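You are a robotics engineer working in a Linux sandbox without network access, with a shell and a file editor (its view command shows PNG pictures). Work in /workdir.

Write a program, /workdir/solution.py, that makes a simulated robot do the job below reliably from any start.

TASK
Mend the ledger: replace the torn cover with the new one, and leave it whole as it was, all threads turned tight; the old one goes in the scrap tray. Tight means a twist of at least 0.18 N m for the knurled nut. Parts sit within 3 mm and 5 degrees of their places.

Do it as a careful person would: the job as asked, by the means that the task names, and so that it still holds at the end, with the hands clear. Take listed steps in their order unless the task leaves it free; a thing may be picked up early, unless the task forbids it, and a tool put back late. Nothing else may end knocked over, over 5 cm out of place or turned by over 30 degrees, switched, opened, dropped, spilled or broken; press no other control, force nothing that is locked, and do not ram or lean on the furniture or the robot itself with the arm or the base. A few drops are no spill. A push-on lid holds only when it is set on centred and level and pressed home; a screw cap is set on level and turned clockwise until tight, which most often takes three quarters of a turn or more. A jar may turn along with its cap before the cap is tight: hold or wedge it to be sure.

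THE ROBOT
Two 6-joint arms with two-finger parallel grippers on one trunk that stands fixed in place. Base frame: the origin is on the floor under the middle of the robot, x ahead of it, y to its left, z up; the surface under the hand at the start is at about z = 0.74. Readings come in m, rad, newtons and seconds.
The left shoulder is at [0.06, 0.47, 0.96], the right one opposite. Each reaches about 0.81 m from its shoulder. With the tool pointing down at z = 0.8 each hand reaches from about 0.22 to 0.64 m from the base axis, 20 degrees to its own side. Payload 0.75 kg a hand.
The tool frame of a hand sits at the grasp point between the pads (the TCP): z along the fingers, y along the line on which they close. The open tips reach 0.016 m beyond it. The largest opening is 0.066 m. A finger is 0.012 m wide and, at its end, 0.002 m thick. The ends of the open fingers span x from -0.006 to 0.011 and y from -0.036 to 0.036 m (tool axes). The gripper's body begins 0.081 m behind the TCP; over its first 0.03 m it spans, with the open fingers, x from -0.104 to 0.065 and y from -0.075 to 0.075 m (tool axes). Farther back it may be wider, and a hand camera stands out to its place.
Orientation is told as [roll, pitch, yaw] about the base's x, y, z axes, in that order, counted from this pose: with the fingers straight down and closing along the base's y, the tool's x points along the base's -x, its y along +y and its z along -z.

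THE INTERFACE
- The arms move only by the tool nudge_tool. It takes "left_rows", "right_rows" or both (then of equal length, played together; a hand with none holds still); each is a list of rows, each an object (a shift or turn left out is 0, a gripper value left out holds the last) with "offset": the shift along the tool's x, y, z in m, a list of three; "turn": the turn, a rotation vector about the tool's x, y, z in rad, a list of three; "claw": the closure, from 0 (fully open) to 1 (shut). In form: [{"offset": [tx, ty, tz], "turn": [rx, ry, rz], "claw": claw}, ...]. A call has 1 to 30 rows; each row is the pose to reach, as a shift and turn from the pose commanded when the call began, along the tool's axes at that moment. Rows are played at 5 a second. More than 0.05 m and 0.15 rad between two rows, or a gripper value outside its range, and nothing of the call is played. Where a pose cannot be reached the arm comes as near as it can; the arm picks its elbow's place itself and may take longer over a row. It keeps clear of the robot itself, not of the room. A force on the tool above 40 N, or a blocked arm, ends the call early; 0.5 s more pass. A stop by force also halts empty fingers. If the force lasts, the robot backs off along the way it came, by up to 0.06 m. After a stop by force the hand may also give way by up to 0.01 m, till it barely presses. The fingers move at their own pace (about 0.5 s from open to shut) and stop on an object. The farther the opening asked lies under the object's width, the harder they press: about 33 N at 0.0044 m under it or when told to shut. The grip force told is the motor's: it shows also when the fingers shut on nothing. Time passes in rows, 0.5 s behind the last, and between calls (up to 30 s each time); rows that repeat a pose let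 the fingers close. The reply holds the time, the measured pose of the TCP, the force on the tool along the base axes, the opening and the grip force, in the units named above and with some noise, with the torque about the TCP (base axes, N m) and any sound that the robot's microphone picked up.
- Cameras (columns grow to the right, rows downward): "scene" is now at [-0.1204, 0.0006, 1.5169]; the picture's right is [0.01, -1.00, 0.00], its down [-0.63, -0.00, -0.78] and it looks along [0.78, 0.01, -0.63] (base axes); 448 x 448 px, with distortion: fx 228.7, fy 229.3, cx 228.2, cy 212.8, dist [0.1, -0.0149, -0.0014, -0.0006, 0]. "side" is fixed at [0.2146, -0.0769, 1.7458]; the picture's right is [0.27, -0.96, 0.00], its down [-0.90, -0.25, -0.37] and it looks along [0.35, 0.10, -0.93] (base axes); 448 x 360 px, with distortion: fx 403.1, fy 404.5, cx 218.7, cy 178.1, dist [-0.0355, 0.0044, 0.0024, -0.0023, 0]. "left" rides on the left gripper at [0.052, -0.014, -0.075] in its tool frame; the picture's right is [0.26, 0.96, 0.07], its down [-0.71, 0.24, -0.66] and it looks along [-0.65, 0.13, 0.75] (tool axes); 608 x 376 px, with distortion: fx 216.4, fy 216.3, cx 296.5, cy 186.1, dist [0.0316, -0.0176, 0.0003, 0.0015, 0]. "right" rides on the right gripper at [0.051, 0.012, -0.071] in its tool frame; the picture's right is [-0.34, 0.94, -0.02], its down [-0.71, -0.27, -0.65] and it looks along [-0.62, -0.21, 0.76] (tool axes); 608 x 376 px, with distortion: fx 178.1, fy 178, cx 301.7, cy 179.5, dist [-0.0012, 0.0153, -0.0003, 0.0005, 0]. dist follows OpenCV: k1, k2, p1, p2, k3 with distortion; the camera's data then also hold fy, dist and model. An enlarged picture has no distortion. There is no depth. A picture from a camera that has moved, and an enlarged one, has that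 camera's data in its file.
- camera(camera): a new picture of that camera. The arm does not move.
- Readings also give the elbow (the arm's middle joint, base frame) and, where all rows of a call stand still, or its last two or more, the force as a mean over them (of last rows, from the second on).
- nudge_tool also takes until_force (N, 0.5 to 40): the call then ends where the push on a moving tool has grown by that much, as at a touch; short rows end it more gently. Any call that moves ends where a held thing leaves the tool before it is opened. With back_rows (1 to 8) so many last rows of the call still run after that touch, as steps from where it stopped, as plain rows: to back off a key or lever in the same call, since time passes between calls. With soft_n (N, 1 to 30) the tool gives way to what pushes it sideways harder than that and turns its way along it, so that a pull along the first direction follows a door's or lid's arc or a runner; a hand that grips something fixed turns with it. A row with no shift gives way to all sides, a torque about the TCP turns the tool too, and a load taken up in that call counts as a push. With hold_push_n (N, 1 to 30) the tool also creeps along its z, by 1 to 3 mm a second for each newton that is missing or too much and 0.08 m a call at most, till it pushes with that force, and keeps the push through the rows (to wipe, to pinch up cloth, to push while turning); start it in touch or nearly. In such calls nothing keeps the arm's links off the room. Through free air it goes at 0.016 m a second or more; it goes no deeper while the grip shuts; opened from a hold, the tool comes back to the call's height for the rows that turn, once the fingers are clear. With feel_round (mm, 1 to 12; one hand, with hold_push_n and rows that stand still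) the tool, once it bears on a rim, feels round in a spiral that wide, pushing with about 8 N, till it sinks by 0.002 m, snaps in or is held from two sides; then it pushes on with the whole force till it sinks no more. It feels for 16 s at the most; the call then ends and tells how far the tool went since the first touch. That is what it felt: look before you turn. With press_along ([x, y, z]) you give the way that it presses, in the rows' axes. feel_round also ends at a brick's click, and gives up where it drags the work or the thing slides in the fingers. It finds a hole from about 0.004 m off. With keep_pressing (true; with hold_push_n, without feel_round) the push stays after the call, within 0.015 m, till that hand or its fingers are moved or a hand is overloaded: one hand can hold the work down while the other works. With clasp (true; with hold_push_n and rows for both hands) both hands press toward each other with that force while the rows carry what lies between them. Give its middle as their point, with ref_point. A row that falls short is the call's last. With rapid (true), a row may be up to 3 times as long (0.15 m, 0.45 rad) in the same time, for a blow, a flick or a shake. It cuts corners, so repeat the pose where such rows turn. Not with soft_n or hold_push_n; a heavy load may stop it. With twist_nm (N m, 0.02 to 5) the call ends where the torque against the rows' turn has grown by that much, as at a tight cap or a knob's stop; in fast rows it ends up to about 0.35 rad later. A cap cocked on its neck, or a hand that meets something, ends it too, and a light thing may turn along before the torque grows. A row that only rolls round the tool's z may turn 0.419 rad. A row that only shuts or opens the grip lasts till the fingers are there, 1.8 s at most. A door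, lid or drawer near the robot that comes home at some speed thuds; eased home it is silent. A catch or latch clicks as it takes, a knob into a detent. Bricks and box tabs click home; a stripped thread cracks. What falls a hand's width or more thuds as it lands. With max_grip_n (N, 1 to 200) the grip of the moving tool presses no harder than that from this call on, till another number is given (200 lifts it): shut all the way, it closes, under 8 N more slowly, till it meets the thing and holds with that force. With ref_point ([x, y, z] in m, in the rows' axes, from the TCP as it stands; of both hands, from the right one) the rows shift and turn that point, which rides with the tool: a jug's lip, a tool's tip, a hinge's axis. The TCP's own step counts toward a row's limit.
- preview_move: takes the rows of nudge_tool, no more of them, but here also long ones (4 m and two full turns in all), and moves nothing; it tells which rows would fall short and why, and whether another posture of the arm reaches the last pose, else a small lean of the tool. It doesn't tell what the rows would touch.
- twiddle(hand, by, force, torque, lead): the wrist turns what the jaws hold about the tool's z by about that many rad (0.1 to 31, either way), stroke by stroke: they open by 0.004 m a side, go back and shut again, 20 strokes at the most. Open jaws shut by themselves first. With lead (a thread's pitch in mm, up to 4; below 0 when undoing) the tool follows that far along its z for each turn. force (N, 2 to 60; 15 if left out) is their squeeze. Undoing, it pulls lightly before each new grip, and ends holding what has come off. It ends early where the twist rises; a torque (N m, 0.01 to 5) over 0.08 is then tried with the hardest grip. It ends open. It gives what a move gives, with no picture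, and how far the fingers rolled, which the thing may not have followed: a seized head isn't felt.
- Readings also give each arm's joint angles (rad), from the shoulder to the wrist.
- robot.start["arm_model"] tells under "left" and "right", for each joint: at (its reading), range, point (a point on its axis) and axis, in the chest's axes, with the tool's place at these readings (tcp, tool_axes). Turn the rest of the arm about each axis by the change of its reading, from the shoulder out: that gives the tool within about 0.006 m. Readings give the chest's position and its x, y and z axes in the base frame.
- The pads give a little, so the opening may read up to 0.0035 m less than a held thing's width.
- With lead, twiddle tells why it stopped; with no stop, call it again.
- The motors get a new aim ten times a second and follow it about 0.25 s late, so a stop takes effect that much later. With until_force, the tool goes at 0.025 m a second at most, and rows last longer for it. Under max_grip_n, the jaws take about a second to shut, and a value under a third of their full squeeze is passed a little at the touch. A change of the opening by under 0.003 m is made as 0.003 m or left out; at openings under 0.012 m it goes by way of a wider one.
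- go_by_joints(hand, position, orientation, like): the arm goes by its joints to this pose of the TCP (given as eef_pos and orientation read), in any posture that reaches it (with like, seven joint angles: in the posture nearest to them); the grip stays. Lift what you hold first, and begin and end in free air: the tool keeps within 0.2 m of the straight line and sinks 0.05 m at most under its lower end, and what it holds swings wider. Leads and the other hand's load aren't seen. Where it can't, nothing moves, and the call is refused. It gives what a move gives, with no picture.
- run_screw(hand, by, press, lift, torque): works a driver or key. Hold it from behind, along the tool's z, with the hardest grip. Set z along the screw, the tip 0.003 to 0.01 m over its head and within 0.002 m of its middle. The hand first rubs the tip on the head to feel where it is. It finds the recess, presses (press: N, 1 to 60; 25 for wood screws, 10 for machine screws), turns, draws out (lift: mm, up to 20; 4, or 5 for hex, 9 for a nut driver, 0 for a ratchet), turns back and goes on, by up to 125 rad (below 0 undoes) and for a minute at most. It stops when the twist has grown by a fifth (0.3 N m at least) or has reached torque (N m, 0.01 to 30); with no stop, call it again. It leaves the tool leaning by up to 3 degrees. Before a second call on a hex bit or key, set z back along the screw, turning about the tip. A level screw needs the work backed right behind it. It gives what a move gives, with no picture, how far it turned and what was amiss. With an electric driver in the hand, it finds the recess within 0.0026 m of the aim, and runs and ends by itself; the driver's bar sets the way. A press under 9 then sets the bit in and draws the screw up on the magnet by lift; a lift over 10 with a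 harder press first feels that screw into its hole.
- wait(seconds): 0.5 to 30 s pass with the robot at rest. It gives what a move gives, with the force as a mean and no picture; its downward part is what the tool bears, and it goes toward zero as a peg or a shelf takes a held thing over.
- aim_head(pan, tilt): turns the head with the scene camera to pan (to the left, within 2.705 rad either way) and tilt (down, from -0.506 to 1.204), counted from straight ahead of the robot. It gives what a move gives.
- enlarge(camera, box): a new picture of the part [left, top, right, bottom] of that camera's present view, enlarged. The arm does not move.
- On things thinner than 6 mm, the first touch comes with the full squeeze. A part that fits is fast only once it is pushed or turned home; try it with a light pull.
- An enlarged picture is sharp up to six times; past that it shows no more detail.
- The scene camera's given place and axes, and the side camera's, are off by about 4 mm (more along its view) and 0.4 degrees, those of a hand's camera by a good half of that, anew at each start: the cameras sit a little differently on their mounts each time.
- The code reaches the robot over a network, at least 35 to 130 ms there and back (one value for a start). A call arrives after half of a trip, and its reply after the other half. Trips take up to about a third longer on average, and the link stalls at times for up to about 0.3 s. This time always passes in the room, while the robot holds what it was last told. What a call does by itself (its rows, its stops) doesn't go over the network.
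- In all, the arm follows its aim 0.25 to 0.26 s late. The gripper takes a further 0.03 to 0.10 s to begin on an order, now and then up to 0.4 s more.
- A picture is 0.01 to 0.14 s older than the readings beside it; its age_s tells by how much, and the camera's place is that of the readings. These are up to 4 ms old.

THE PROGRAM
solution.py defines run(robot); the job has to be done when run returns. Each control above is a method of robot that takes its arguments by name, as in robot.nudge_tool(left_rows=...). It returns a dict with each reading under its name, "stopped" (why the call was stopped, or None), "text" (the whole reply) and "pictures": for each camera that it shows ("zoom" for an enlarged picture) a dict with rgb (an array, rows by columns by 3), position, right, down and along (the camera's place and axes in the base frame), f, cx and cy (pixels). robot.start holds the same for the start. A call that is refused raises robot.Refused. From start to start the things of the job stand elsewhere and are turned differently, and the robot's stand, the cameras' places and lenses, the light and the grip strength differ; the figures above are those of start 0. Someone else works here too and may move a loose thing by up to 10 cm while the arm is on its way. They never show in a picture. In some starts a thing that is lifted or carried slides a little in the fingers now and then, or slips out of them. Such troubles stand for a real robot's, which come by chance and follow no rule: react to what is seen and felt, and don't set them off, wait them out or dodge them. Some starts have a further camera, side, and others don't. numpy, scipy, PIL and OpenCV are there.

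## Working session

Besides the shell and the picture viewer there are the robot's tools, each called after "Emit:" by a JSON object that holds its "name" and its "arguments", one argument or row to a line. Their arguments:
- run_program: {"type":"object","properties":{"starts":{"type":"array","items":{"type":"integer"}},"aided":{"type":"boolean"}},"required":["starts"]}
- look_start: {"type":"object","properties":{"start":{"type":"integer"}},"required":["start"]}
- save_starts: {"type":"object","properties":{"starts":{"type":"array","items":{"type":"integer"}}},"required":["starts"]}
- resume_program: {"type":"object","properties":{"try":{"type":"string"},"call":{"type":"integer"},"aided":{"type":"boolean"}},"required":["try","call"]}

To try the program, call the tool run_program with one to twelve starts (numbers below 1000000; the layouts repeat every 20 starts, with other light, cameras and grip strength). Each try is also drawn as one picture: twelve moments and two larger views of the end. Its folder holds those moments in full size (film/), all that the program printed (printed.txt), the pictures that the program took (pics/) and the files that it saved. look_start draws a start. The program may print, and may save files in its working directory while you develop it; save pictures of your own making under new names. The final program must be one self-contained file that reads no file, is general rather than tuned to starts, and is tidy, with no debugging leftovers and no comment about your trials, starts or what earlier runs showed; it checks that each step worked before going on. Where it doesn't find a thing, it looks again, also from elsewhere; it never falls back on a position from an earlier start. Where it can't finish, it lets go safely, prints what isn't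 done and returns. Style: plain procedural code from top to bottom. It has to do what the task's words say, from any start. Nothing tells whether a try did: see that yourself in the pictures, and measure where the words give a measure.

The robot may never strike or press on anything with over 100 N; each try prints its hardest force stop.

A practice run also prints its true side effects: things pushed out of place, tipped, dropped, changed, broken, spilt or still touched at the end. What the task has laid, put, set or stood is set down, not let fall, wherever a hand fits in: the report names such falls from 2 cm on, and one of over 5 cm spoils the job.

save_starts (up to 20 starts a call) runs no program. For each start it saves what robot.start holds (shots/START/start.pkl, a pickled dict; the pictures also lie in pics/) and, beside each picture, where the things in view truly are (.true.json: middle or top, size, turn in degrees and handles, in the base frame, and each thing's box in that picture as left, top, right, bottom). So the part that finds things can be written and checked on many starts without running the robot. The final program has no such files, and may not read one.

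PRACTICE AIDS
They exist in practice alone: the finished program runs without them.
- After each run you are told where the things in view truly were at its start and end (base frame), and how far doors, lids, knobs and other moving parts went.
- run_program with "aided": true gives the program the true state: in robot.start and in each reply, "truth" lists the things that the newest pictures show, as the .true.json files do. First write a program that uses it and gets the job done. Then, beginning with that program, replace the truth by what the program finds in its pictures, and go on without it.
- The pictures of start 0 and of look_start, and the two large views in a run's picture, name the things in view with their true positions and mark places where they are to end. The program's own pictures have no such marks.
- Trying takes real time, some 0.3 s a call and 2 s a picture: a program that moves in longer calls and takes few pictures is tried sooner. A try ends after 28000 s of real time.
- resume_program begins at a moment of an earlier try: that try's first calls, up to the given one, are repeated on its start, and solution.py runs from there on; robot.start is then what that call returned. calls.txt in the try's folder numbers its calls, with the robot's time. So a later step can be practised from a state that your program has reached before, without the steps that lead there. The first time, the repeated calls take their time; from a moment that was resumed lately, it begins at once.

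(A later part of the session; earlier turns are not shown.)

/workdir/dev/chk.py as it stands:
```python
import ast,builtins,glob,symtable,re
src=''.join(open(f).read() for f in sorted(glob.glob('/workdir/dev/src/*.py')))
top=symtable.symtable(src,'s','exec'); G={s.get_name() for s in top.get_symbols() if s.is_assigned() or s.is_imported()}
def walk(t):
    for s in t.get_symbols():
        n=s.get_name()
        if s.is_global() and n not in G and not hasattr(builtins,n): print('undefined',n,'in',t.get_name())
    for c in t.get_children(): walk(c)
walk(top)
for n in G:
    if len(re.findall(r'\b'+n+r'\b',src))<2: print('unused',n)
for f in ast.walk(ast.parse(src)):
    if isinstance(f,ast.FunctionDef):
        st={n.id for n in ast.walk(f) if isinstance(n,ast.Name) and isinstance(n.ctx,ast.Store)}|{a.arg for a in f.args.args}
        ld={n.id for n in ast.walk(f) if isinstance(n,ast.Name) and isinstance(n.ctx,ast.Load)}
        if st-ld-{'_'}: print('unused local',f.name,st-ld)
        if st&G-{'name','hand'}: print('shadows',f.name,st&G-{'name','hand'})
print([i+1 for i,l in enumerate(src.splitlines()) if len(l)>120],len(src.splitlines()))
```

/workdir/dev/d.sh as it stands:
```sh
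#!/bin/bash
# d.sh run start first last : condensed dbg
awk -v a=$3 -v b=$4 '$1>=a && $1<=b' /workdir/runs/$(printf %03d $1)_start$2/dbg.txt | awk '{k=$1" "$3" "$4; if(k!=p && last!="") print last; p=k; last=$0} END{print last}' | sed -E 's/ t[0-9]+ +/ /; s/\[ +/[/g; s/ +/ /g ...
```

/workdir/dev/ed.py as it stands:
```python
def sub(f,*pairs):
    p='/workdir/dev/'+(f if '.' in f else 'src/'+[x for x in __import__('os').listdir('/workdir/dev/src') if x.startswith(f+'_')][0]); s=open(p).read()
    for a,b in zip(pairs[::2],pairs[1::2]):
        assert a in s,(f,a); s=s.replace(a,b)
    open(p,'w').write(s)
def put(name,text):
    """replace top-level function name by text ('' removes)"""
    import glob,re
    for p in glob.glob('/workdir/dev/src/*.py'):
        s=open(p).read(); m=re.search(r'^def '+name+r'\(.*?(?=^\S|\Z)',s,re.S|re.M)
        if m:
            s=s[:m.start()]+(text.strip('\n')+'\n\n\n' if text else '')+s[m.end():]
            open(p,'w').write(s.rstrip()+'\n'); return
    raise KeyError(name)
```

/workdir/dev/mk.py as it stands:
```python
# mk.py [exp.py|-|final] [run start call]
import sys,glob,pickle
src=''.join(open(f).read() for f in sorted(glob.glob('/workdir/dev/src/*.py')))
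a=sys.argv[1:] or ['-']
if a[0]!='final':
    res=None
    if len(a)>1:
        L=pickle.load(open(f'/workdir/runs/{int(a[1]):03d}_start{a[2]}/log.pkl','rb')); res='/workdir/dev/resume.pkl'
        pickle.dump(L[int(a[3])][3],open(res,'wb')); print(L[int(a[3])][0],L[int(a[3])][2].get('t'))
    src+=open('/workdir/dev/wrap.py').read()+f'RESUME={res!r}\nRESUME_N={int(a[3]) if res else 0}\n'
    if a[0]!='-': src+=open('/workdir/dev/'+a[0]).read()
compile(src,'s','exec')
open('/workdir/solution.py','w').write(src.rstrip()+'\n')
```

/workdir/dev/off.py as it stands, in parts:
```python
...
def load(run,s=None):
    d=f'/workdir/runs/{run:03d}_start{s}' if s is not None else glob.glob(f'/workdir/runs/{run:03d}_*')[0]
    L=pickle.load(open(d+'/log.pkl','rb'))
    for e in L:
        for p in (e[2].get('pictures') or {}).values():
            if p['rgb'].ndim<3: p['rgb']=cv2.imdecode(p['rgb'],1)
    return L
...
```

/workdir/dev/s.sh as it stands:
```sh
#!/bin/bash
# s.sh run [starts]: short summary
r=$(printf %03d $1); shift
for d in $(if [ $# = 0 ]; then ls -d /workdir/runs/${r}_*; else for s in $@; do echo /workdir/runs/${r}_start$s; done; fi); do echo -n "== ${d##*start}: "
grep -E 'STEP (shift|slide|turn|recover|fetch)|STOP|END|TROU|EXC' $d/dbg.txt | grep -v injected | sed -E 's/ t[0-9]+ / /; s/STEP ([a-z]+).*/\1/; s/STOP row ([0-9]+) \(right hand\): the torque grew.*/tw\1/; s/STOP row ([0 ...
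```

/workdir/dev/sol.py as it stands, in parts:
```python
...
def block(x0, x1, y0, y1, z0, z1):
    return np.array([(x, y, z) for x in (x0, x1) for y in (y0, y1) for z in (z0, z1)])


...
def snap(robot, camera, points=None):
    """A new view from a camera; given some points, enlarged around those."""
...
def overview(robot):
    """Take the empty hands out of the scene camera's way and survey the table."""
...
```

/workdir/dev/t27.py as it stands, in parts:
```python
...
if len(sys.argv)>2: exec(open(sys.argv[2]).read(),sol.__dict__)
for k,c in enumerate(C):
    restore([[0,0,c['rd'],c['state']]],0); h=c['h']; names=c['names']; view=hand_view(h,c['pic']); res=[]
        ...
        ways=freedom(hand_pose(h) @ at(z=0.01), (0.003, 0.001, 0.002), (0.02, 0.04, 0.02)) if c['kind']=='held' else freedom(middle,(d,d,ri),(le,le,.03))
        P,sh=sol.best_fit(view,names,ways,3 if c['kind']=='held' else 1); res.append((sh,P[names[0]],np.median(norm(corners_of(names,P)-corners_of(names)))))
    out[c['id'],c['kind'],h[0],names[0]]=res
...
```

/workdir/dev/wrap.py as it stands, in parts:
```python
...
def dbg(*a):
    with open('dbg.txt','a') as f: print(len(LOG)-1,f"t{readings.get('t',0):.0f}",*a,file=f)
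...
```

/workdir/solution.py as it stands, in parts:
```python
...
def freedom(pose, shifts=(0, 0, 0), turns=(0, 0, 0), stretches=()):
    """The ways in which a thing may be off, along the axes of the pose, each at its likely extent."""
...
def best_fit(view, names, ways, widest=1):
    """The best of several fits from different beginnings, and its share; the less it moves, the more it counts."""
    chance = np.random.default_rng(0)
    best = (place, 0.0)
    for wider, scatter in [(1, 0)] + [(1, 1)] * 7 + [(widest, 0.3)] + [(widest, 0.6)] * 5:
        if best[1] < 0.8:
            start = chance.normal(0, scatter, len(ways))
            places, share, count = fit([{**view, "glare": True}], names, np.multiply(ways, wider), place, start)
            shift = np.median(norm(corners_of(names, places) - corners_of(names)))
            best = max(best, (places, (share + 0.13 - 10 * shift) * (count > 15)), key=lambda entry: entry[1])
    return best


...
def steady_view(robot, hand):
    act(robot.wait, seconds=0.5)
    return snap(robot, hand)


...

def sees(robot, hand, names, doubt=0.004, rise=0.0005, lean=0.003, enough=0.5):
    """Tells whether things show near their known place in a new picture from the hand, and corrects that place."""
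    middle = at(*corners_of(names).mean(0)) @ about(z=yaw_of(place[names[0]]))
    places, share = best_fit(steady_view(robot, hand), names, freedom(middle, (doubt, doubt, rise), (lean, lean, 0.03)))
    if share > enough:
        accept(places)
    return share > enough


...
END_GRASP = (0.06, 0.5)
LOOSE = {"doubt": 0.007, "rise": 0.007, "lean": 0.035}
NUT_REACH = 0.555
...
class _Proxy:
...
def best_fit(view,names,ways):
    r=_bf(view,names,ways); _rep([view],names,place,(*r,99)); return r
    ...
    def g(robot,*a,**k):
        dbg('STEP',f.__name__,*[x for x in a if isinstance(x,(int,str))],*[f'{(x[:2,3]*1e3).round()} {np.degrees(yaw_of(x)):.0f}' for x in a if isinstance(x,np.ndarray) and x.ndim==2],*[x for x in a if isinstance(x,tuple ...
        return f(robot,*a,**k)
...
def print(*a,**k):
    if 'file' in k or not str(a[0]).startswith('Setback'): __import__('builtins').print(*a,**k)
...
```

```bash
cd /workdir/dev && python - <<'E'
from ed import *
sub('c','''            best = max(best, (places, (share + 0.13 - 10 * shift) * (count > 15)), key=lambda entry: entry[1])
''','''            share += 0.13 - 10 * shift / widest
            best = max(best, (places, share * (count > 15)), key=lambda entry: entry[1])
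''')
sub('h','lean=0.003, enough=0.5):','lean=0.003, widest=1, enough=0.5):','''    places, share = best_fit(steady_view(robot, hand), names, freedom(middle, (doubt, doubt, rise), (lean, lean, 0.03)))
''','''    ways = freedom(middle, (doubt, doubt, rise), (lean, lean, 0.03))
    places, share = best_fit(steady_view(robot, hand), names, ways, widest)
''')
sub('k','"lean": 0.035}','"lean": 0.03, "widest": 3}')
E
python chk.py; sed -i "s/3 if c\['kind'\]=='held' else 1/3 if c['kind'] in('held','loose') else 1/; s/^for k,c in enumerate(C):/for k,c in enumerate(C):\n    if c['id']==(44,54,352): c['kind']='loose'\n    if c['kind']=='plain': continue/" t27.py; python t27.py /tmp/c.pkl; python mk.py -; rm -rf /workdir/runs/04[78]_*/pics; cd /tmp && python -c "
import runpy,inspect; g=runpy.run_path('/workdir/solution.py'); print(inspect.signature(g['best_fit']), inspect.signature(g['_bf']))"
```

```text
unused run
[] 1922
('held', 'l', 'torn') 54 [0.6  0.68 0.69 0.7  0.72 0.74] 0.92 shift [ 6.  8. 14. 41.]
('held', 'r', 'new') 31 [0.8  0.87 0.87 0.97 1.01 1.01] 1.06 shift [2. 4. 5. 6.]
('held', 'r', 'torn') 107 [0.8  0.8  0.81 0.82 0.83 0.84] 0.99 shift [ 3.  3.  4. 21.]
('loose', 'r', 'torn') 3 [0.72 0.99 1.06] 0.99 shift [ 2.  7. 36.]
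('over', 'l', 'torn') 27 [0.67 0.68 0.68 0.72 0.72 0.75] 0.85 shift [4. 4. 6. 6.]
wrong [0.63 0.55 0.53 0.45 0.44 0.44 0.42 0.41 0.4  0.33 0.29 0.28 0.27 0.23] 15
(view, names, ways, *a) (view, names, ways, widest=1)
```

Emit:
{"name": "run_program", "arguments": {
  "starts": [64,71,72,73,74,75,76,77,78,79],
  "aided": true
}}

```text
start 64: the program ran to its end; ended at 1201 s after 875 calls; force stops 0; side effects: none; picture: runs/049_start64/film.png
truly, at the start (base frame, m): back board middle [0.414, -0.066, 0.775], turned -82.0 degrees; page section middle [0.415, -0.067, 0.756], turned -82.0 degrees; page section middle [0.415, -0.067, 0.765], turned -82.0 degrees; new cover middle [0.452, -0.14, 0.751], turned -73.0 degrees; knurled nut middle [0.362, -0.135, 0.803], turned -74.0 degrees; knurled nut middle [0.483, -0.119, 0.803], turned -148.0 degrees; torn cover middle [0.414, -0.066, 0.786], turned -82.0 degrees; scrap tray top [0.434, 0.426, 0.748], turned -62.0 degrees; scrap tray middle [0.434, 0.426, 0.762], turned -62.0 degrees; leaflet middle [0.747, 0.131, 0.876], turned -86.0 degrees
truly, at the end (base frame, m): back board middle [0.418, -0.066, 0.771], turned -83.0 degrees; page section middle [0.417, -0.068, 0.752], turned -83.0 degrees; page section middle [0.417, -0.068, 0.761], turned -83.0 degrees; page section middle [0.417, -0.068, 0.77], turned -83.0 degrees; new cover middle [0.418, -0.067, 0.782], turned -83.0 degrees; knurled nut middle [0.364, -0.135, 0.797], turned 139.0 degrees; knurled nut middle [0.486, -0.121, 0.797], turned 53.0 degrees; torn cover middle [0.44, 0.418, 0.756], turned 119.0 degrees; scrap tray top [0.434, 0.426, 0.748], turned -62.0 degrees; guide card middle [0.32, 0.692, 0.795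], turned -84.0 degrees; guide card middle [0.316, 0.726, 0.795], turned -84.0 degrees; scrap tray middle [0.434, 0.426, 0.762], turned -62.0 degrees; guide card middle [0.313, 0.761, 0.795], turned -84.0 degrees; grooved shelf middle [0.469, -0.602, 0.764], turned -82.0 degrees; guide card middle [0.309, 0.795, 0.795], turned -84.0 degrees; guide stand middle [0.309, 0.797, 0.756], turned -84.0 degrees

start 71: the program ran to its end; ended at 1250 s after 883 calls; force stops 0; side effects: none; picture: runs/049_start71/film.png
truly, at the start (base frame, m): back board middle [0.452, 0.029, 0.775], turned -85.0 degrees; page section middle [0.452, 0.027, 0.754], turned -85.0 degrees; page section middle [0.452, 0.027, 0.764], turned -85.0 degrees; page section middle [0.452, 0.027, 0.773], turned -85.0 degrees; new cover middle [0.461, -0.142, 0.754], turned -85.0 degrees; knurled nut middle [0.392, -0.043, 0.805], turned 179.0 degrees; knurled nut middle [0.523, -0.032, 0.803], turned -85.0 degrees; torn cover middle [0.452, 0.029, 0.787], turned -85.0 degrees; scrap tray top [0.553, 0.345, 0.75], turned -81.0 degrees; scrap tray middle [0.553, 0.345, 0.764], turned -81.0 degrees
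truly, at the end (base frame, m): back board middle [0.45, 0.03, 0.775], turned -85.0 degrees; page section middle [0.45, 0.028, 0.754], turned -85.0 degrees; page section middle [0.45, 0.028, 0.764], turned -85.0 degrees; page section middle [0.45, 0.028, 0.773], turned -85.0 degrees; new cover middle [0.451, 0.029, 0.787], turned -85.0 degrees; knurled nut middle [0.39, -0.042, 0.803], turned -52.0 degrees; knurled nut middle [0.522, -0.031, 0.803], turned 24.0 degrees; torn cover middle [0.555, 0.33, 0.758], turned 99.0 degrees; scrap tray top [0.553, 0.345, 0.75], turned -81.0 degrees; guide card middle [0.407, 0.589, 0.795], turned -94.0 degrees; guide card middle [0.409, 0.622, 0.795], turned -94.0 degrees; guide card middle [0.412, 0.656, 0.795], turned -94.0 degrees; guide card middle [0.414, 0.69, 0.795], turned -94.0 degrees; guide card middle [0.417, 0.724, 0.795], turned -94.0 degrees; partition middle [0.542, -0.641, 0.828], turned -91.0 degrees; guide stand middle [0.414, 0.691, 0.758], turned -94.0 degrees

start 72: the program ran to its end; ended at 1445 s after 1060 calls; force stops 0; side effects: none; picture: runs/049_start72/film.png
truly, at the start (base frame, m): back board middle [0.453, -0.012, 0.767], turned -103.0 degrees; page section middle [0.452, -0.013, 0.748], turned -103.0 degrees; page section middle [0.452, -0.013, 0.757], turned -103.0 degrees; page section middle [0.452, -0.013, 0.765], turned -103.0 degrees; new cover middle [0.408, -0.293, 0.748], turned -93.0 degrees; knurled nut middle [0.38, -0.057, 0.792], turned -103.0 degrees; knurled nut middle [0.497, -0.085, 0.793], turned -158.0 degrees; torn cover middle [0.453, -0.012, 0.777], turned -103.0 degrees; scrap tray top [0.511, 0.241, 0.744], turned -98.0 degrees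; scrap tray middle [0.511, 0.241, 0.759], turned -98.0 degrees
truly, at the end (base frame, m): back board middle [0.455, -0.015, 0.767], turned -103.0 degrees; page section middle [0.453, -0.016, 0.748], turned -103.0 degrees; page section middle [0.453, -0.016, 0.757], turned -103.0 degrees; page section middle [0.453, -0.016, 0.765], turned -103.0 degrees; new cover middle [0.455, -0.016, 0.777], turned -103.0 degrees; knurled nut middle [0.383, -0.061, 0.792], turned -64.0 degrees; knurled nut middle [0.499, -0.087, 0.792], turned -115.0 degrees; torn cover middle [0.511, 0.241, 0.752], turned 83.0 degrees; scrap tray top [0.511, 0.241, 0.744], turned -98.0 degrees; guide card middle [0.382, 0.578, 0.797], turned -93.0 degrees; guide card middle [0.384, 0.617, 0.797], turned -93.0 degrees; guide card middle [0.386, 0.656, 0.797], turned -93.0 degrees; guide card middle [0.388, 0.695, 0.797], turned -93.0 degrees; guide card middle [0.39, 0.734, 0.797], turned -93.0 degrees; partition middle [0.513, -0.668, 0.823], turned -93.0 degrees; guide stand middle [0.388, 0.695, 0.754], turned -93.0 degrees

start 73: the program ran to its end; ended at 1213 s after 862 calls; force stops 0; side effects: none; picture: runs/049_start73/film.png
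truly, at the start (base frame, m): back board middle [0.421, -0.034, 0.772], turned -76.0 degrees; page section middle [0.422, -0.035, 0.752], turned -76.0 degrees; page section middle [0.422, -0.035, 0.761], turned -76.0 degrees; page section middle [0.422, -0.035, 0.77], turned -76.0 degrees; new cover middle [0.56, -0.306, 0.752], turned -76.0 degrees; knurled nut middle [0.376, -0.11, 0.798], turned -76.0 degrees; knurled nut middle [0.497, -0.081, 0.799], turned 78.0 degrees; torn cover middle [0.421, -0.034, 0.783], turned -76.0 degrees; scrap tray top [0.407, 0.254, 0.747], turned -88.0 degrees; scrap tray middle [0.407, 0.254, 0.76], turned -88.0 degrees; leaflet middle [0.73, 0.048, 0.873], turned -87.0 degrees
truly, at the end (base frame, m): back board middle [0.422, -0.033, 0.772], turned -76.0 degrees; page section middle [0.422, -0.035, 0.752], turned -76.0 degrees; page section middle [0.422, -0.035, 0.761], turned -76.0 degrees; page section middle [0.422, -0.035, 0.77], turned -76.0 degrees; new cover middle [0.423, -0.034, 0.783], turned -76.0 degrees; knurled nut middle [0.377, -0.11, 0.798], turned 168.0 degrees; knurled nut middle [0.498, -0.08, 0.798], turned -75.0 degrees; torn cover middle [0.41, 0.251, 0.755], turned 92.0 degrees; scrap tray top [0.407, 0.253, 0.747], turned -88.0 degrees; guide card middle [0.289, 0.517, 0.793], turned -115.0 degrees; guide card middle [0.304, 0.547, 0.793], turned -115.0 degrees; guide card middle [0.318, 0.577, 0.793], turned -115.0 degrees; guide card middle [0.332, 0.607, 0.793], turned -115.0 degrees; guide card middle [0.346, 0.638, 0.793], turned -115.0 degrees; guide stand middle [0.332, 0.608, 0.756], turned -115.0 degrees; guide card middle [0.36, 0.668, 0.793], turned -115.0 degrees

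start 74: the program ran to its end; ended at 1263 s after 915 calls; force stops 0; side effects: none; picture: runs/049_start74/film.png
truly, at the start (base frame, m): back board middle [0.423, -0.015, 0.779], turned -103.0 degrees; page section middle [0.423, -0.016, 0.76], turned -103.0 degrees; page section middle [0.423, -0.016, 0.769], turned -103.0 degrees; page section middle [0.423, -0.016, 0.777], turned -103.0 degrees; new cover middle [0.457, -0.093, 0.756], turned -92.0 degrees; knurled nut middle [0.353, -0.059, 0.805], turned 12.0 degrees; knurled nut middle [0.466, -0.086, 0.803], turned -103.0 degrees; torn cover middle [0.423, -0.015, 0.789], turned -103.0 degrees; scrap tray top [0.554, 0.24, 0.753], turned -112.0 degrees; scrap tray middle [0.554, 0.24, 0.767], turned -112.0 degrees
truly, at the end (base frame, m): back board middle [0.405, -0.021, 0.775], turned -111.0 degrees; page section middle [0.404, -0.023, 0.757], turned -110.0 degrees; page section middle [0.404, -0.023, 0.765], turned -110.0 degrees; page section middle [0.405, -0.023, 0.774], turned -110.0 degrees; new cover middle [0.406, -0.022, 0.785], turned -111.0 degrees; knurled nut middle [0.33, -0.056, 0.8], turned 121.0 degrees; knurled nut middle [0.438, -0.097, 0.8], turned -5.0 degrees; torn cover middle [0.551, 0.232, 0.76], turned 68.0 degrees; scrap tray top [0.554, 0.24, 0.753], turned -112.0 degrees; grooved shelf middle [0.423, -0.646, 0.769], turned -95.0 degrees; guide card middle [0.502, 0.645, 0.802], turned -94.0 degrees; guide card middle [0.505, 0.681, 0.802], turned -94.0 degrees; partition middle [0.597, -0.613, 0.832], turned -94.0 degrees; guide card middle [0.508, 0.717, 0.802], turned -94.0 degrees; guide card middle [0.511, 0.753, 0.802], turned -94.0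 degrees; partition middle [0.643, -0.616, 0.832], turned -94.0 degrees

start 75: the program ran to its end; ended at 1461 s after 1020 calls; force stops 0; side effects: none; picture: runs/049_start75/film.png
truly, at the start (base frame, m): back board middle [0.466, -0.163, 0.76], turned -142.0 degrees; page section middle [0.465, -0.165, 0.741], turned -142.0 degrees; page section middle [0.465, -0.165, 0.75], turned -142.0 degrees; page section middle [0.465, -0.164, 0.758], turned -142.0 degrees; new cover middle [0.445, -0.294, 0.738], turned -104.0 degrees; knurled nut middle [0.383, -0.154, 0.785], turned 51.0 degrees; knurled nut middle [0.456, -0.246, 0.786], turned -142.0 degrees; torn cover middle [0.467, -0.163, 0.77], turned -142.0 degrees; scrap tray top [0.525, 0.177, 0.735], turned -102.0 degrees; partition middle [0.531, -0.655, 0.814], turned -96.0 degrees; scrap tray middle [0.525, 0.177, 0.748], turned -102.0 degrees; partition middle [0.577, -0.661, 0.814], turned -96.0 degrees
truly, at the end (base frame, m): back board middle [0.453, -0.171, 0.757], turned -149.0 degrees; page section middle [0.452, -0.172, 0.738], turned -149.0 degrees; page section middle [0.452, -0.172, 0.747], turned -149.0 degrees; page section middle [0.451, -0.172, 0.756], turned -149.0 degrees; new cover middle [0.453, -0.171, 0.767], turned -149.0 degrees; knurled nut middle [0.371, -0.152, 0.782], turned -15.0 degrees; knurled nut middle [0.432, -0.253, 0.782], turned 153.0 degrees; torn cover middle [0.523, 0.176, 0.742], turned 78.0 degrees; scrap tray top [0.525, 0.177, 0.735], turned -102.0 degrees; guide card middle [0.464, 0.609, 0.781], turned -96.0 degrees; guide card middle [0.468, 0.643, 0.781], turned -96.0 degrees; guide card middle [0.471, 0.677,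 0.781], turned -96.0 degrees; partition middle [0.531, -0.655, 0.814], turned -96.0 degrees; grooved shelf middle [0.363, -0.714, 0.75], turned -96.0 degrees; guide card middle [0.475, 0.711, 0.781], turned -96.0 degrees; guide card middle [0.478, 0.745, 0.781], turned -96.0 degrees

start 76: the program ran to its end; ended at 1124 s after 775 calls; force stops 0; side effects: none; picture: runs/049_start76/film.png
truly, at the start (base frame, m): back board middle [0.449, -0.043, 0.778], turned -105.0 degrees; page section middle [0.449, -0.045, 0.757], turned -105.0 degrees; page section middle [0.449, -0.045, 0.767], turned -105.0 degrees; page section middle [0.449, -0.045, 0.776], turned -105.0 degrees; new cover middle [0.456, -0.226, 0.754], turned -84.0 degrees; knurled nut middle [0.368, -0.09, 0.807], turned -105.0 degrees; knurled nut middle [0.495, -0.124, 0.808], turned 59.0 degrees; torn cover middle [0.449, -0.043, 0.789], turned -105.0 degrees; scrap tray top [0.449, 0.289, 0.75], turned -98.0 degrees; scrap tray middle [0.449, 0.289, 0.764], turned -98.0 degrees
truly, at the end (base frame, m): back board middle [0.443, -0.053, 0.776], turned -107.0 degrees; page section middle [0.443, -0.054, 0.755], turned -107.0 degrees; page section middle [0.443, -0.054, 0.764], turned -107.0 degrees; page section middle [0.442, -0.054, 0.774], turned -107.0 degrees; new cover middle [0.443, -0.054, 0.787], turned -107.0 degrees; knurled nut middle [0.361, -0.098, 0.804], turned 178.0 degrees; knurled nut middle [0.487, -0.136, 0.804], turned -16.0 degrees; torn cover middle [0.45, 0.283, 0.759], turned 83.0 degrees; scrap tray top [0.449, 0.289, 0.75], turned -98.0 degrees; guide card middle [0.336, 0.541, 0.8], turned -63.0 degrees; guide card middle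 [0.319, 0.574, 0.8], turned -63.0 degrees; guide card middle [0.353, 0.508, 0.8], turned -63.0 degrees; guide card middle [0.303, 0.607, 0.8], turned -63.0 degrees; guide card middle [0.286, 0.64, 0.8], turned -63.0 degrees; guide card middle [0.27, 0.673, 0.8], turned -63.0 degrees; guide stand middle [0.302, 0.608, 0.759], turned -63.0 degrees

start 77: the program ran to its end; ended at 1263 s after 865 calls; force stops 0; side effects: none; picture: runs/049_start77/film.png
truly, at the start (base frame, m): back board middle [0.515, -0.082, 0.765], turned -97.0 degrees; page section middle [0.515, -0.084, 0.746], turned -97.0 degrees; page section middle [0.515, -0.084, 0.755], turned -97.0 degrees; new cover middle [0.612, -0.277, 0.745], turned -67.0 degrees; knurled nut middle [0.445, -0.137, 0.793], turned -38.0 degrees; knurled nut middle [0.569, -0.153, 0.792], turned -97.0 degrees; torn cover middle [0.515, -0.082, 0.776], turned -97.0 degrees; scrap tray top [0.518, 0.233, 0.741], turned -61.0 degrees; scrap tray middle [0.518, 0.233, 0.755], turned -61.0 degrees
truly, at the end (base frame, m): back board middle [0.504, -0.088, 0.765], turned -101.0 degrees; page section middle [0.503, -0.089, 0.746], turned -102.0 degrees; page section middle [0.503, -0.089, 0.755], turned -102.0 degrees; page section middle [0.503, -0.088, 0.764], turned -102.0 degrees; new cover middle [0.505, -0.088, 0.776], turned -101.0 degrees; knurled nut middle [0.43, -0.137, 0.792], turned -23.0 degrees; knurled nut middle [0.553, -0.162, 0.792], turned -78.0 degrees; torn cover middle [0.522, 0.221, 0.749], turned 119.0 degrees; scrap tray top [0.518, 0.233, 0.741], turned -61.0 degrees; guide card middle [0.424, 0.595, 0.787], turned -90.0 degrees; guide card middle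 [0.424, 0.629, 0.787], turned -90.0 degrees; guide card middle [0.424, 0.662, 0.787], turned -90.0 degrees; guide card middle [0.424, 0.696, 0.787], turned -90.0 degrees; guide card middle [0.424, 0.73, 0.787], turned -90.0 degrees; guide stand middle [0.424, 0.697, 0.749], turned -90.0 degrees; guide card middle [0.424, 0.764, 0.787], turned -90.0 degrees

start 78: the program ran to its end; ended at 1395 s after 1031 calls; force stops 0; side effects: none; picture: runs/049_start78/film.png
truly, at the start (base frame, m): back board middle [0.478, -0.204, 0.763], turned -116.0 degrees; page section middle [0.477, -0.206, 0.744], turned -116.0 degrees; page section middle [0.477, -0.205, 0.753], turned -116.0 degrees; page section middle [0.477, -0.205, 0.762], turned -116.0 degrees; new cover middle [0.51, -0.333, 0.74], turned -120.0 degrees; knurled nut middle [0.395, -0.233, 0.792], turned -116.0 degrees; knurled nut middle [0.507, -0.286, 0.793], turned 131.0 degrees; torn cover middle [0.478, -0.203, 0.774], turned -116.0 degrees; scrap tray top [0.465, 0.159, 0.736], turned -119.0 degrees; scrap tray middle [0.465, 0.159, 0.749], turned -119.0 degrees; partition middle [0.474, -0.743, 0.815], turned -96.0 degrees
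truly, at the end (base frame, m): back board middle [0.464, -0.207, 0.76], turned -120.0 degrees; page section middle [0.464, -0.208, 0.74], turned -119.0 degrees; page section middle [0.464, -0.208, 0.749], turned -119.0 degrees; page section middle [0.464, -0.208, 0.758], turned -119.0 degrees; new cover middle [0.464, -0.207, 0.771], turned -119.0 degrees; knurled nut middle [0.379, -0.231, 0.786], turned 157.0 degrees; knurled nut middle [0.487, -0.293, 0.786], turned -56.0 degrees; torn cover middle [0.463, 0.156, 0.744], turned 61.0 degrees; scrap tray top [0.465, 0.159, 0.736], turned -119.0 degrees; guide card middle [0.402, 0.512, 0.787], turned -96.0 degrees; guide card middle [0.406, 0.549, 0.787], turned -96.0 degrees; guide card middle [0.409, 0.586, 0.787], turned -96.0 degrees; guide card middle [0.413, 0.624, 0.787], turned -96.0 degrees; guide card middle [0.417, 0.661, 0.787], turned -96.0 degrees; guide stand middle [0.413, 0.625, 0.745], turned -96.0 degrees; guide card middle [0.42, 0.698, 0.787], turned -96.0 degrees

start 79: the program ran to its end; ended at 1172 s after 858 calls; force stops 0; side effects: none; picture: runs/049_start79/film.png
truly, at the start (base frame, m): back board middle [0.423, 0.062, 0.772], turned -93.0 degrees; page section middle [0.423, 0.061, 0.752], turned -93.0 degrees; page section middle [0.423, 0.061, 0.761], turned -93.0 degrees; page section middle [0.423, 0.061, 0.77], turned -93.0 degrees; new cover middle [0.58, -0.249, 0.752], turned -83.0 degrees; knurled nut middle [0.358, 0.004, 0.8], turned 123.0 degrees; knurled nut middle [0.481, -0.004, 0.799], turned -169.0 degrees; torn cover middle [0.423, 0.062, 0.783], turned -93.0 degrees; scrap tray top [0.481, 0.324, 0.748], turned -84.0 degrees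; scrap tray middle [0.481, 0.324, 0.76], turned -84.0 degrees
truly, at the end (base frame, m): back board middle [0.425, 0.06, 0.772], turned -93.0 degrees; page section middle [0.425, 0.058, 0.752], turned -93.0 degrees; page section middle [0.425, 0.058, 0.761], turned -93.0 degrees; page section middle [0.425, 0.058, 0.77], turned -93.0 degrees; new cover middle [0.424, 0.059, 0.783], turned -93.0 degrees; knurled nut middle [0.36, 0.001, 0.798], turned -105.0 degrees; knurled nut middle [0.483, -0.006, 0.798], turned -48.0 degrees; torn cover middle [0.484, 0.322, 0.756], turned 97.0 degrees; scrap tray top [0.481, 0.324, 0.748], turned -84.0 degrees; guide card middle [0.464, 0.591, 0.8], turned -102.0 degrees; guide card middle [0.472, 0.628, 0.8], turned -102.0 degrees; partition middle [0.534, -0.617, 0.827], turned -95.0 degrees; grooved shelf middle [0.356, -0.696, 0.765], turned -107.0 degrees; guide card middle [0.48, 0.665, 0.8], turned -102.0 degrees; guide card middle [0.488, 0.702, 0.8], turned -102.0 degrees; partition middle [0.58, -0.621, 0.827], turned -95.0 degrees
```

```bash
cd /workdir/dev && cp -r src src_bak49; ./s.sh 49 | cut -c1-520; cat vt.py; python vt.py 49 | cut -c1-170
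```

```text
== 64: 95 slide|118 slide|849 shift|875 END real 1276 cpu 60|
== 71: 90 slide|113 shift|857 shift|883 END real 1426 cpu 62|
== 72: 90 shift|404 TROUBLE the new cover sticks on the posts attempt>fit_new_cover>lower_new_cover|408 lost1|408 T:move_over>glide>note_command|906 T:put_nut_on>tighten>check_grip|919 recover|1035 shift|1060 END real 1494 cpu 67|
== 73: 90 shift|835 shift|862 END real 1277 cpu 42|
== 74: 95 shift|120 slide|144 shift|915 END real 1339 cpu 64|
== 75: 90 slide|1020 END real 1552 cpu 42|
== 76: 93 slide|101 lost8|101 T:slide_new_cover>glide>note_command|117 slide|126 lost11|126 T:slide_new_cover>glide>note_command|142 slide|775 END real 1147 cpu 83|
== 77: 92 slide|115 shift|412 lost10|412 T:move_over>glide>note_command|840 shift|849 lost15|849 T:shift_ledger>glide>note_command|865 END real 1231 cpu 60|
== 78: 91 slide|276 recover|291 turn|297 T:recover_nut>turn_nut_up>glide|310 recover|325 turn|349 recover|1031 END real 1481 cpu 76|
== 79: 90 shift|369 lost7|369 T:move_over>glide>note_command|401 T:take_cover>grip>check_grip|630 lost6|630 T:move_over>glide>note_command|641 recover|832 shift|858 END real 1152 cpu 57|
from lib import *
r=int(sys.argv[1]); import glob
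for s in sys.argv[2:] or [d.split('start')[1] for d in sorted(glob.glob(f'/workdir/runs/{r:03d}_*'))]:
    L=load(r,int(s)); seq=[]; n=0
    for i,(nm,kw,rep,_) in enumerate(L):
        who=rep.get('who','')
        if who.endswith('tighten>twist_after'): seq.append((rep['right_joint angles'][6],rep['right_moment'][2],rep['right_gripper_width']*1e3,rep['right_grasp_force']))
        elif who.endswith('put_nut_on>stroke>spin'): n+=(rep['right_joint angles'][6]+2.85)/5.7
        elif seq and 'tighten' not in who:
            a=np.array(seq); d=np.diff(a[:,0]); print(s,i,f'fast {n:.1f} slow {d[(d>0)&(a[1:,3]>5)].sum()/5.7:.2f} drag {np.median(a[:,1]):.2f} grip {a[-1,3]:.0f} w {a[-8:,2].min():.1f}-{a[-8:,2].max():.1f}',' '.join(f"{'+' if dd>.1 else ''}{m*100:.0f}" for m,dd in zip(a[-14:,1],np.r_[0,d][-14:]))); seq=[]; n=0
64 632 fast 4.0 slow 2.48 drag 0.13 grip 33 w 25.2-25.6 +6 +10 +10 +7 +4 +11 +13 +19 +30 31 37 36 38 54
64 839 fast 4.0 slow 2.58 drag 0.12 grip 33 w 24.8-25.6 +12 +9 +5 +9 +12 +9 +4 +7 +15 +36 38 29 21 37
71 632 fast 4.0 slow 2.80 drag 0.11 grip 32 w 27.1-27.1 +16 +7 +10 +11 +9 +13 +15 +19 +13 +28 32 42 34 46
71 847 fast 4.0 slow 2.81 drag 0.12 grip 33 w 27.1-27.1 +11 +8 +12 +13 +12 +13 +17 +7 +10 +12 +21 +33 40 47
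72 722 fast 4.0 slow 3.07 drag 0.12 grip 33 w 24.4-25.0 9 10 20 +19 +20 +31 30 28 35 21 24 22 37 36
72 907 fast 4.0 slow 1.92 drag 0.12 grip 24 w 0.0-43.9 +13 +20 +18 +20 +22 +18 +17 15 14 12 13 14 13 10
72 1025 fast 0.0 slow 1.43 drag 0.16 grip 31 w 24.6-25.0 +10 +7 +12 +16 +31 41 37 37 38 32 27 17 32 45
73 604 fast 4.0 slow 2.45 drag 0.13 grip 30 w 25.6-25.6 +8 +9 +8 +10 +9 +17 +16 +24 19 22 37 35 40 39
73 825 fast 4.0 slow 2.54 drag 0.12 grip 30 w 25.6-25.6 +10 +9 +11 +8 +10 +10 +11 +6 +12 +13 +29 38 40 56
74 679 fast 4.0 slow 2.84 drag 0.14 grip 33 w 23.7-23.7 +14 +23 +10 +14 +16 +24 18 21 28 27 30 38 42 46
74 901 fast 4.0 slow 2.86 drag 0.14 grip 33 w 23.7-23.7 +12 +13 +13 +17 +14 +16 +19 +19 +18 +23 +37 36 49 49
75 664 fast 4.0 slow 3.44 drag 0.12 grip 32 w 24.1-24.6 +7 +8 +5 +11 +9 +10 +10 +17 +20 +22 30 28 49 38
75 1006 fast 4.0 slow 3.45 drag 0.13 grip 30 w 24.1-24.4 +3 +6 +11 +7 +11 +9 +12 +19 +22 27 15 29 43 49
76 607 fast 4.0 slow 1.23 drag 0.16 grip 32 w 27.0-27.7 17 +21 +20 +23 +25 +29 33 39 29 20 26 36 47 48
76 761 fast 4.0 slow 1.19 drag 0.15 grip 31 w 27.4-27.7 10 13 17 15 21 15 +14 +16 +17 +18 +20 +38 46 46
77 647 fast 4.0 slow 1.99 drag 0.14 grip 32 w 25.5-25.6 26 15 9 10 10 13 23 17 26 30 27 36 43 36
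77 830 fast 4.0 slow 1.98 drag 0.13 grip 33 w 25.6-44.1 +17 +15 9 6 8 10 9 21 19 22 23 31 43 48
78 766 fast 4.0 slow 3.46 drag 0.14 grip 33 w 25.2-25.7 +7 +17 +10 +10 +12 +10 +17 +14 +30 37 31 37 43 45
78 1017 fast 4.0 slow 3.43 drag 0.13 grip 32 w 25.2-25.7 +10 +11 +10 +10 +8 +9 +9 +17 +14 +22 +28 41 38 53
79 608 fast 4.0 slow 1.67 drag 0.11 grip 32 w 25.2-25.5 +11 +6 +6 +14 +6 +9 +6 +11 +10 +14 +19 +27 37 40
79 822 fast 4.0 slow 1.75 drag 0.12 grip 33 w 25.2-25.8 +10 +13 +13 +13 +12 +17 +26 34 29 25 20 32 44 51
```

```bash
cd /workdir/dev && ./d.sh 49 78 274 366 | grep -v 'fit '; python v.py 49 78 176 200 XXX | cut -c1-200;  python v.py 49 78 258 345 'turn_nut_up' | cut -c1-160; echo; ./d.sh 49 79 362 425 | grep -v tray; python v.py 49 79 366 402 'take_cover|settle' | cut -c1-200
```

```text
276 STEP recover_nut nut1
291 POSE nut1 [0.3095 -0.3741 0.7442] 20 0.78 true [0.311 -0.379 0.742] 12
291 STEP turn_nut_up nut1
297 TROUBLE the right hand falls short of its aim attempt>take_nut_off>recover_nut>turn_nut_up>glide
300 STEP take_nut_off nut1
310 STEP recover_nut nut1
325 POSE nut1 [0.3095 -0.3738 0.7442] 16 0.78 true [0.311 -0.379 0.742] 12
325 STEP turn_nut_up nut1
339 STEP take_nut_off nut1
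349 STEP recover_nut nut1
364 POSE nut1 [0.3116 -0.1091 0.7416] 0 0.84 true [0.314 -0.114 0.739] 0
364 STEP scrap_torn_cover
    176 TRUE back [ 474 -205  760 -117    0] new  [ 484 -434  740 -108    0] knur [ 390 -233  793    0    1] knur [ 500 -289  788    0    0] torn [ 474 -205  771 -117    0] scra [ 465  159  736 -119  
    178 TRUE knur [ 390 -233  801    0    1]
    180 TRUE knur [ 391 -233  825    0    1]
    182 TRUE knur [ 328 -300  760    0    1] knur [ 500 -289  788    0    0]
    183 TRUE knur [ 328 -301  746    0    1]
    184 TRUE knur [ 329 -301  739    0    1]
    258 TRUE back [ 473 -206  760 -117    0] new  [ 406 -480  740 -107    0] knur [ 329 -301  739    0    0] knur [ 499 -290  800    0    1] torn [ 473 -206  77
    259 TRUE knur [ 498 -290  824    0    1]
    261 TRUE knur [ 312 -378  761    0    3]
    262 TRUE knur [ 329 -301  739    0    0] knur [ 314 -377  747    0    3]
    263 TRUE knur [ 313 -378  743    0    2]
    265 TRUE knur [ 311 -379  742    0   12]
    266 TRUE knur [ 329 -301  739    0    0]
292 turn_nut_up>set_opening r [ 282.7 -290.9  838.2] F [2 0 0] Mz 0.06 w 43.9 
293 withdraw>glide r [ 283.5 -290.7  855.9] F [ 0 -2 -6] Mz -0.01 w 43.9 
294 move_over>travel r [ 303.9 -368.7  864.7] F [ 5  6 -2] Mz -0.2 w 43.9 
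295 move_over>glide r [ 302.3 -372.7  793.3] F [2 2 3] Mz 0.02 w 43.9 
296 turn_nut_up>glide r [ 300.  -373.3  789.9] F [0 0 3] Mz -0.11 w 43.9 
297 glide>travel r [ 299.6 -372.9  789.7] F [-1  0 -1] Mz -0.06 w 43.9 
326 turn_nut_up>set_opening r [ 283.  -291.9  838.7] F [-3 -1  1] Mz -0.09 w 43.9 
327 withdraw>glide r [ 283.4 -291.8  857.3] F [ 0 -1 -5] Mz -0.04 w 43.9 
328 move_over>travel r [ 305.9 -368.1  865.1] F [ 5  5 -3] Mz -0.07 w 43.9 
329 move_over>glide r [ 302.1 -372.2  793.5] F [0 2 3] Mz -0.06 w 43.9 
330 turn_nut_up>glide r [ 304.1 -371.6  757.1] F [-4 -4  5] Mz 0.05 w 43.9 
331 settle>creep r [ 304.5 -370.4  754.8] F [ 0 -1  4] Mz 0.02 w 43.9 
332 grip>set_opening r [ 304.1 -370.4  754.6] F [0 1 0] Mz -0.11 w 26.0 
333 turn_nut_up>glide r [ 304.3 -371.6  875.8] F [-1 -1 -7] Mz -0.03 w 26.0 
    333 TRUE knur [ 312 -380  863    0   12]
334 turn_nut_up>travel r [ 313.2 -111.7  877. ] F [-6 -8  0] Mz 0.16 w 26.0 
    334 TRUE knur [ 313 -119  863    0    4]
335 move_over>glide r [ 312.7 -108.5  772.5] F [2 2 3] Mz 0.06 w 26.0 
    335 TRUE knur [ 313 -116  758    0    3]
336 touch_down>glide r [ 313.6 -106.7  760.1] F [-3 -4  2] Mz 0.11 w 26.0 
    336 TRUE knur [ 329 -301  739    0    0] knur [ 314 -114  746    0    4]
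337 touch_down>creep r [ 313.8 -106.7  753.3] F [-3 -4  9] Mz -0.15 w 25.7 
    337 TRUE knur [ 314 -115  740    0    1]
338 set_down>touch_down r [ 313.2 -107.1  753.3] F [-2 -1  1] Mz -0.07 w 25.7 
339 let_go>set_opening r [ 313.2 -106.6  753.3] F [ 0  1 -1] Mz -0.03 w 43.7 

364 fit new 1.03 99 d [2.9 -2.1 0.8] [-0. -0.1 0.2] -> [584.6 -302.2 738.5] 7.8 0.1
369 STOP row 7 (right hand): the held thing left the tool.
369 TROUBLE the right hand was stopped: stopped in row 7 (right hand): the held thing left the tool; the commanded pose is now the measured one attemp
372 STEP fit_new_cover
379 fit new 0.85 233 d [0. -0. -0.] [-0. -0. -0.] -> [585. -306.9 732.7] 8.8 0.2
380 fit ledger+ 0.96 95 d [-0.1 -0. 0. ] [0. 0. 0.] -> [339.9 -25.9 738. ] -26.1 0.5
385 fit post0 0.99 7 d [-0.1 0.8 0.2] [0. 0. -0.] -> [285. 1.9 784.4] -26.1 0.0
390 fit post1 0.89 7 d [0.9 0.2 0.1] [0. 0. -0.] -> [396.3 -52.4 784.3] -26.1 0.0
395 fit new 1.01 99 d [3.1 -2. 0.9] [-0.1 -0.1 0.2] -> [583.9 -306.9 738.6] 9.1 0.1
401 TROUBLE the fingers don't have the new cover attempt>fit_new_cover>lower_new_cover>take_cover>grip>check_grip
404 STEP fit_new_cover
412 fit new 0.33 229 d [-0. 0. 0.] [0. 0. -0.] -> [588.4 -325.9 731.1] 6.9 0.4
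413 fit new 0.86 236 d [0. -0. -0.] [-0. -0. 0.] -> [662.5 -316.1 732.1] 7.0 0.2
414 fit ledger+ 0.97 96 d [-0.1 -0. 0. ] [0. 0. 0.] -> [340. -25.9 737.9] -26.1 0.6
419 fit post0 0.96 7 d [0.1 0.5 0.1] [0. 0. -0.] -> [285.1 1.6 784.4] -26.1 0.0
423 fit post1 0.88 7 d [0.9 0.3 0.1] [0. 0. -0.] -> [396.5 -52.5 784.4] -26.1 0.0
366 settle>creep r [ 586.8 -302.5  762.5] F [1 0 3] Mz 0.03 w 47.1 
    366 TRUE back [ 374   21  772 -116    0] new  [ 580 -249  752  -83    0] knur [ 345 -137  751    0    0] knur [ 395 -208  751    0    0] torn [484 322 756  97   0] scra [481 324 748 -84   0]
367 settle>creep r [ 584.8 -302.1  760.5] F [-7 -2  3] Mz -0.05 w 47.1 
368 grip>set_opening r [ 585.2 -302.   760.3] F [0 0 0] Mz 0.05 w 32.1 
    369 TRUE new  [ 578 -254  752  -81    0]
391 take_cover>set_opening r [395.6 -52.5 844.2] F [-1 -2  0] Mz 0.0 w 46.8 
392 move_over>travel r [ 581.3 -308.2  872.6] F [-17  -6  -1] Mz 0.07 w 46.8 
393 move_over>glide r [ 580.  -304.4  828.8] F [-3 -1  3] Mz 0.06 w 46.8 
396 take_cover>glide r [ 583.7 -306.8  770.6] F [-11  -3  14] Mz -0.11 w 46.8 
    396 TRUE new  [ 653 -265  752  -83    0]
397 settle>creep r [ 586.6 -306.1  770.5] F [-5 -2 12] Mz -0.07 w 46.8 
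398 settle>creep r [ 586.8 -306.   770.5] F [-5  0 12] Mz -0.19 w 46.8 
    398 TRUE new  [ 656 -264  752  -83    0]
399 settle>creep r [ 587.6 -305.7  770.8] F [-11  -4  12] Mz 0.03 w 46.8 
400 settle>creep r [ 587.4 -305.7  770.8] F [-4 -1 10] Mz -0.17 w 46.8 
401 grip>set_opening r [ 587.  -306.7  770.8] F [-11  -3  -1] Mz 0.06 w 0.0 
```

```bash
cd /workdir/dev && ./d.sh 49 72 384 470; python v.py 49 72 388 412 | cut -c1-200
```

```text
385 fit new 0.97 99 d [0.1 -0.6 0.1] [-0.1 0. -0.1] -> [413.3 -350.3 740.2] -2.5 0.1
392 fit new 0.91 99 d [-0. 2.1 0.9] [-0.2 0.3 -0.1] -> [399.5 -43.2 813.3] -16.8 0.7
394 fit post0 1.00 5 d [0.7 -0.1 -0.2] [0. 0. 0.] -> [371. -74.5 785.2] 0.0 0.0
404 TROUBLE the new cover sticks on the posts attempt>fit_new_cover>lower_new_cover
408 STOP row 1 (right hand): the held thing left the tool.
408 TROUBLE the right hand was stopped: stopped in row 1 (right hand): the held thing left the tool; the commanded pose is now the measured one attemp
411 STEP fit_new_cover
418 fit new 0.99 200 d [0. 0. -0.] [0. -0. 0.] -> [432.6 -80.1 790.4] -15.7 10.6
423 fit new 0.91 99 d [-0.7 0. 2.1] [-0.9 0.7 -0.2] -> [432. -79.5 792.5] -16.0 11.5
430 fit new 1.04 99 d [0.3 1. -0.3] [0.7 -0.6 0. ] -> [431.3 -79.3 827.9] -15.7 10.9
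433 fit new 1.03 99 d [-0. 0.3 -0.1] [0.3 -0. 0. ] -> [428.9 -80.4 819.3] -15.6 0.6
438 STEP fit_new_cover
446 fit new 0.99 223 d [-0. -0. 0.] [-0. 0. -0.] -> [419. -311.7 738.8] -27.3 0.2
447 fit ledger+ 0.89 96 d [-0. -0. 0.] [0. 0. 0.] -> [425.4 -92.4 741.6] -16.0 0.6
452 fit post0 0.87 6 d [2. 0.7 0.1] [0. 0. -0.] -> [370.1 -75.8 785.5] -16.0 0.0
456 fit post1 0.73 6 d [0.7 -0.5 -0.1] [0. 0. -0.] -> [485.4 -109.4 785.3] -16.0 0.0
462 fit new 0.93 99 d [0.4 -0.5 0. ] [-0.1 0. -0.1] -> [418.2 -311.9 740.2] -27.4 0.2
468 fit new 0.91 99 d [-0.4 0.1 0.3] [-0.3 -0. 0. ] -> [398.6 -45.4 813.7] -16.5 0.7
470 fit post0 1.00 4 d [0.4 0.3 -0.2] [0. 0. 0.] -> [370.6 -75.5 785.1] 0.0 0.0
388 settle>creep r [ 413.8 -348.9  761.5] F [ 3  2 -5] Mz -0.04 w 47.0 
    388 TRUE back [ 439  -38  767 -107    0] new  [ 408 -293  748  -93    0] knur [ 307 -139  747    0    0] knur [ 578 -380  747    0    0] torn [511 241 752  83   0] scra [511 241 744 -98   0]
389 grip>set_opening r [ 413.7 -348.5  761.5] F [-2  0  0] Mz -0.04 w 31.3 
390 move_over>glide r [399.7 -43.4 833.8] F [ -8 -12  -1] Mz 0.07 w 31.3 
    390 TRUE new  [ 412   11  822 -107    0]
395 lower_new_cover>glide r [427.2 -92.5 820.2] F [-1  1  1] Mz -0.12 w 31.3 
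    395 TRUE new  [ 438  -38  803 -107    1]
396 settle>creep r [427.9 -93.2 820.2] F [-1 -2 -4] Mz 0.05 w 31.3 
397 settle>creep r [428.3 -92.9 820.2] F [ 2  2 -6] Mz 0.03 w 31.3 
398 settle>creep r [428.3 -91.5 820.2] F [ 0  1 -5] Mz -0.03 w 31.3 
399 settle>creep r [428.  -93.9 820.2] F [ 1  0 -5] Mz 0.11 w 31.3 
400 circle_down>creep r [428.6 -93.9 809.7] F [-1 -1 -1] Mz 0.05 w 31.3 
    400 TRUE new  [ 440  -39  792 -107    1]
401 lower_new_cover>creep r [427.9 -93.5 801.1] F [-6 -5  2] Mz 0.0 w 31.3 
    401 TRUE new  [ 439  -39  784 -107    1]
402 touch_down>glide r [428.4 -93.9 795.6] F [ 9 10 -4] Mz 0.08 w 31.3 
    402 TRUE new  [ 440  -39  779 -107    1]
403 touch_down>creep r [428.3 -93.8 794.2] F [-8 -8 11] Mz -0.16 w 31.3 
404 lower_new_cover>touch_down r [428.2 -93.8 794.4] F [-3 -3  0] Mz 0.01 w 31.3 
405 let_go>set_opening l [ 279.5  516.  1036.1] F [0 0 1] Mz 0.11 w 47.3 
406 withdraw>glide r [427.7 -93.9 854.1] F [ 0  1 -7] Mz -0.03 w 31.3 
    406 TRUE new  [ 439  -40  837 -107    0]
407 regain>travel r [428.  -93.9 854.1] F [ 0  0 -2] Mz -0.01 w 31.3 
408 move_over>glide r [427.5 -94.5 854. ] F [-1 -1 -1] Mz -0.01 w 0.0 STOP
    408 TRUE new  [ 443  -25  789 -106   10]
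409 let_go>set_opening l [ 279.5  516.  1036.1] F [0 0 0] Mz 0.01 w 47.3 
410 let_go>set_opening r [427.2 -94.9 853.9] F [-8 -8 -1] Mz -0.04 w 47.0 
411 regain>glide r [426.2 -94.3 890.7] F [ 0  0 -5] Mz 0.02 w 47.0 
412 park>travel l [ 279.5  515.7 1036.8] F [-2 -1 -5] Mz 0.14 w 47.3 
```

```bash
cd /workdir/dev && python - <<'E'
from lib import *
L=load(49,78); print([l for l in L[296][2]['text'].splitlines() if 'reach' in l or 'short' in l]); print(L[295][2]['right_joint angles'],L[296][2]['right_joint angles'],L[330][2]['right_joint angles'])
am=L[0][2]['arm_model']['right']; print([j['range'] for j in am['joints']] if 'joints' in am else am)
E
cat > x12.py <<'E'
def experiment(robot):
    overview(robot)
    v=snap(robot,'scene')
    t=[t for t in TRUTH['t'] if t['name']=='leaflet']; dbg(t)
    c=np.array(t[0]['centre'])
    snap(robot,'scene',c+block(-.02,.02,-.16,.16,-.13,.13))
E
python mk.py x12.py
```

```text
["right hand out of reach, approached as far as the arm can: row 2 (row 2: the arm would meet the robot's body; short by 0.005 m and 0.0 rad)"]
[0.613, 0.126, 0.0, 2.609, -1.066, 0.382, -1.154] [0.613, 0.138, 0.0, 2.613, -1.068, 0.375, -1.148] [0.543, 0.291, 0.0, 2.525, -0.85, 0.318, -1.216]
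{'at': [0.38537, -0.17104, 0.00017, 2.02964, 0.00105, 1.30254, 0.3824], 'range': [[-3.05433, 3.05433], [-1.81514, 1.22173], [0.0, 0.0], [0.03491, 3.10669], [-3.05433, 3.05433], [-1.8326, 2.19911], [-3.05433, 3.05433]], 'point': [[0.06, -0.47, -0.048], [0.06, -0.47, 0.0], [0.06, -0.47, 0.0], [0.067, -0.4671, 0.3058], [0.2448, -0.3951, 0.249], [0.3336, -0.359, 0.2206], [0.3317, -0.3597, 0.1159]], 'axis': [[0.0, 0.0, 1.0], [-0.3759, 0.9267, 0.0], [0.0, 0.0, 0.0], [-0.3759, 0.9267, 0.0], [0.8885, 0.3604, -0.2839], [-0.3757, 0.9268, 0.0009], [-0.0185, -0.0065, -0.9998]], 'slides': [False, False, False, False, False, False, False], 'tcp': [0.33, -0.3603, 0.0209], 'tool_axes': [[-0.9998, -0.0018, 0.0177], [-0.002, 1.0, -0.0065], [-0.0177, -0.0065, -0.9998]]}
```

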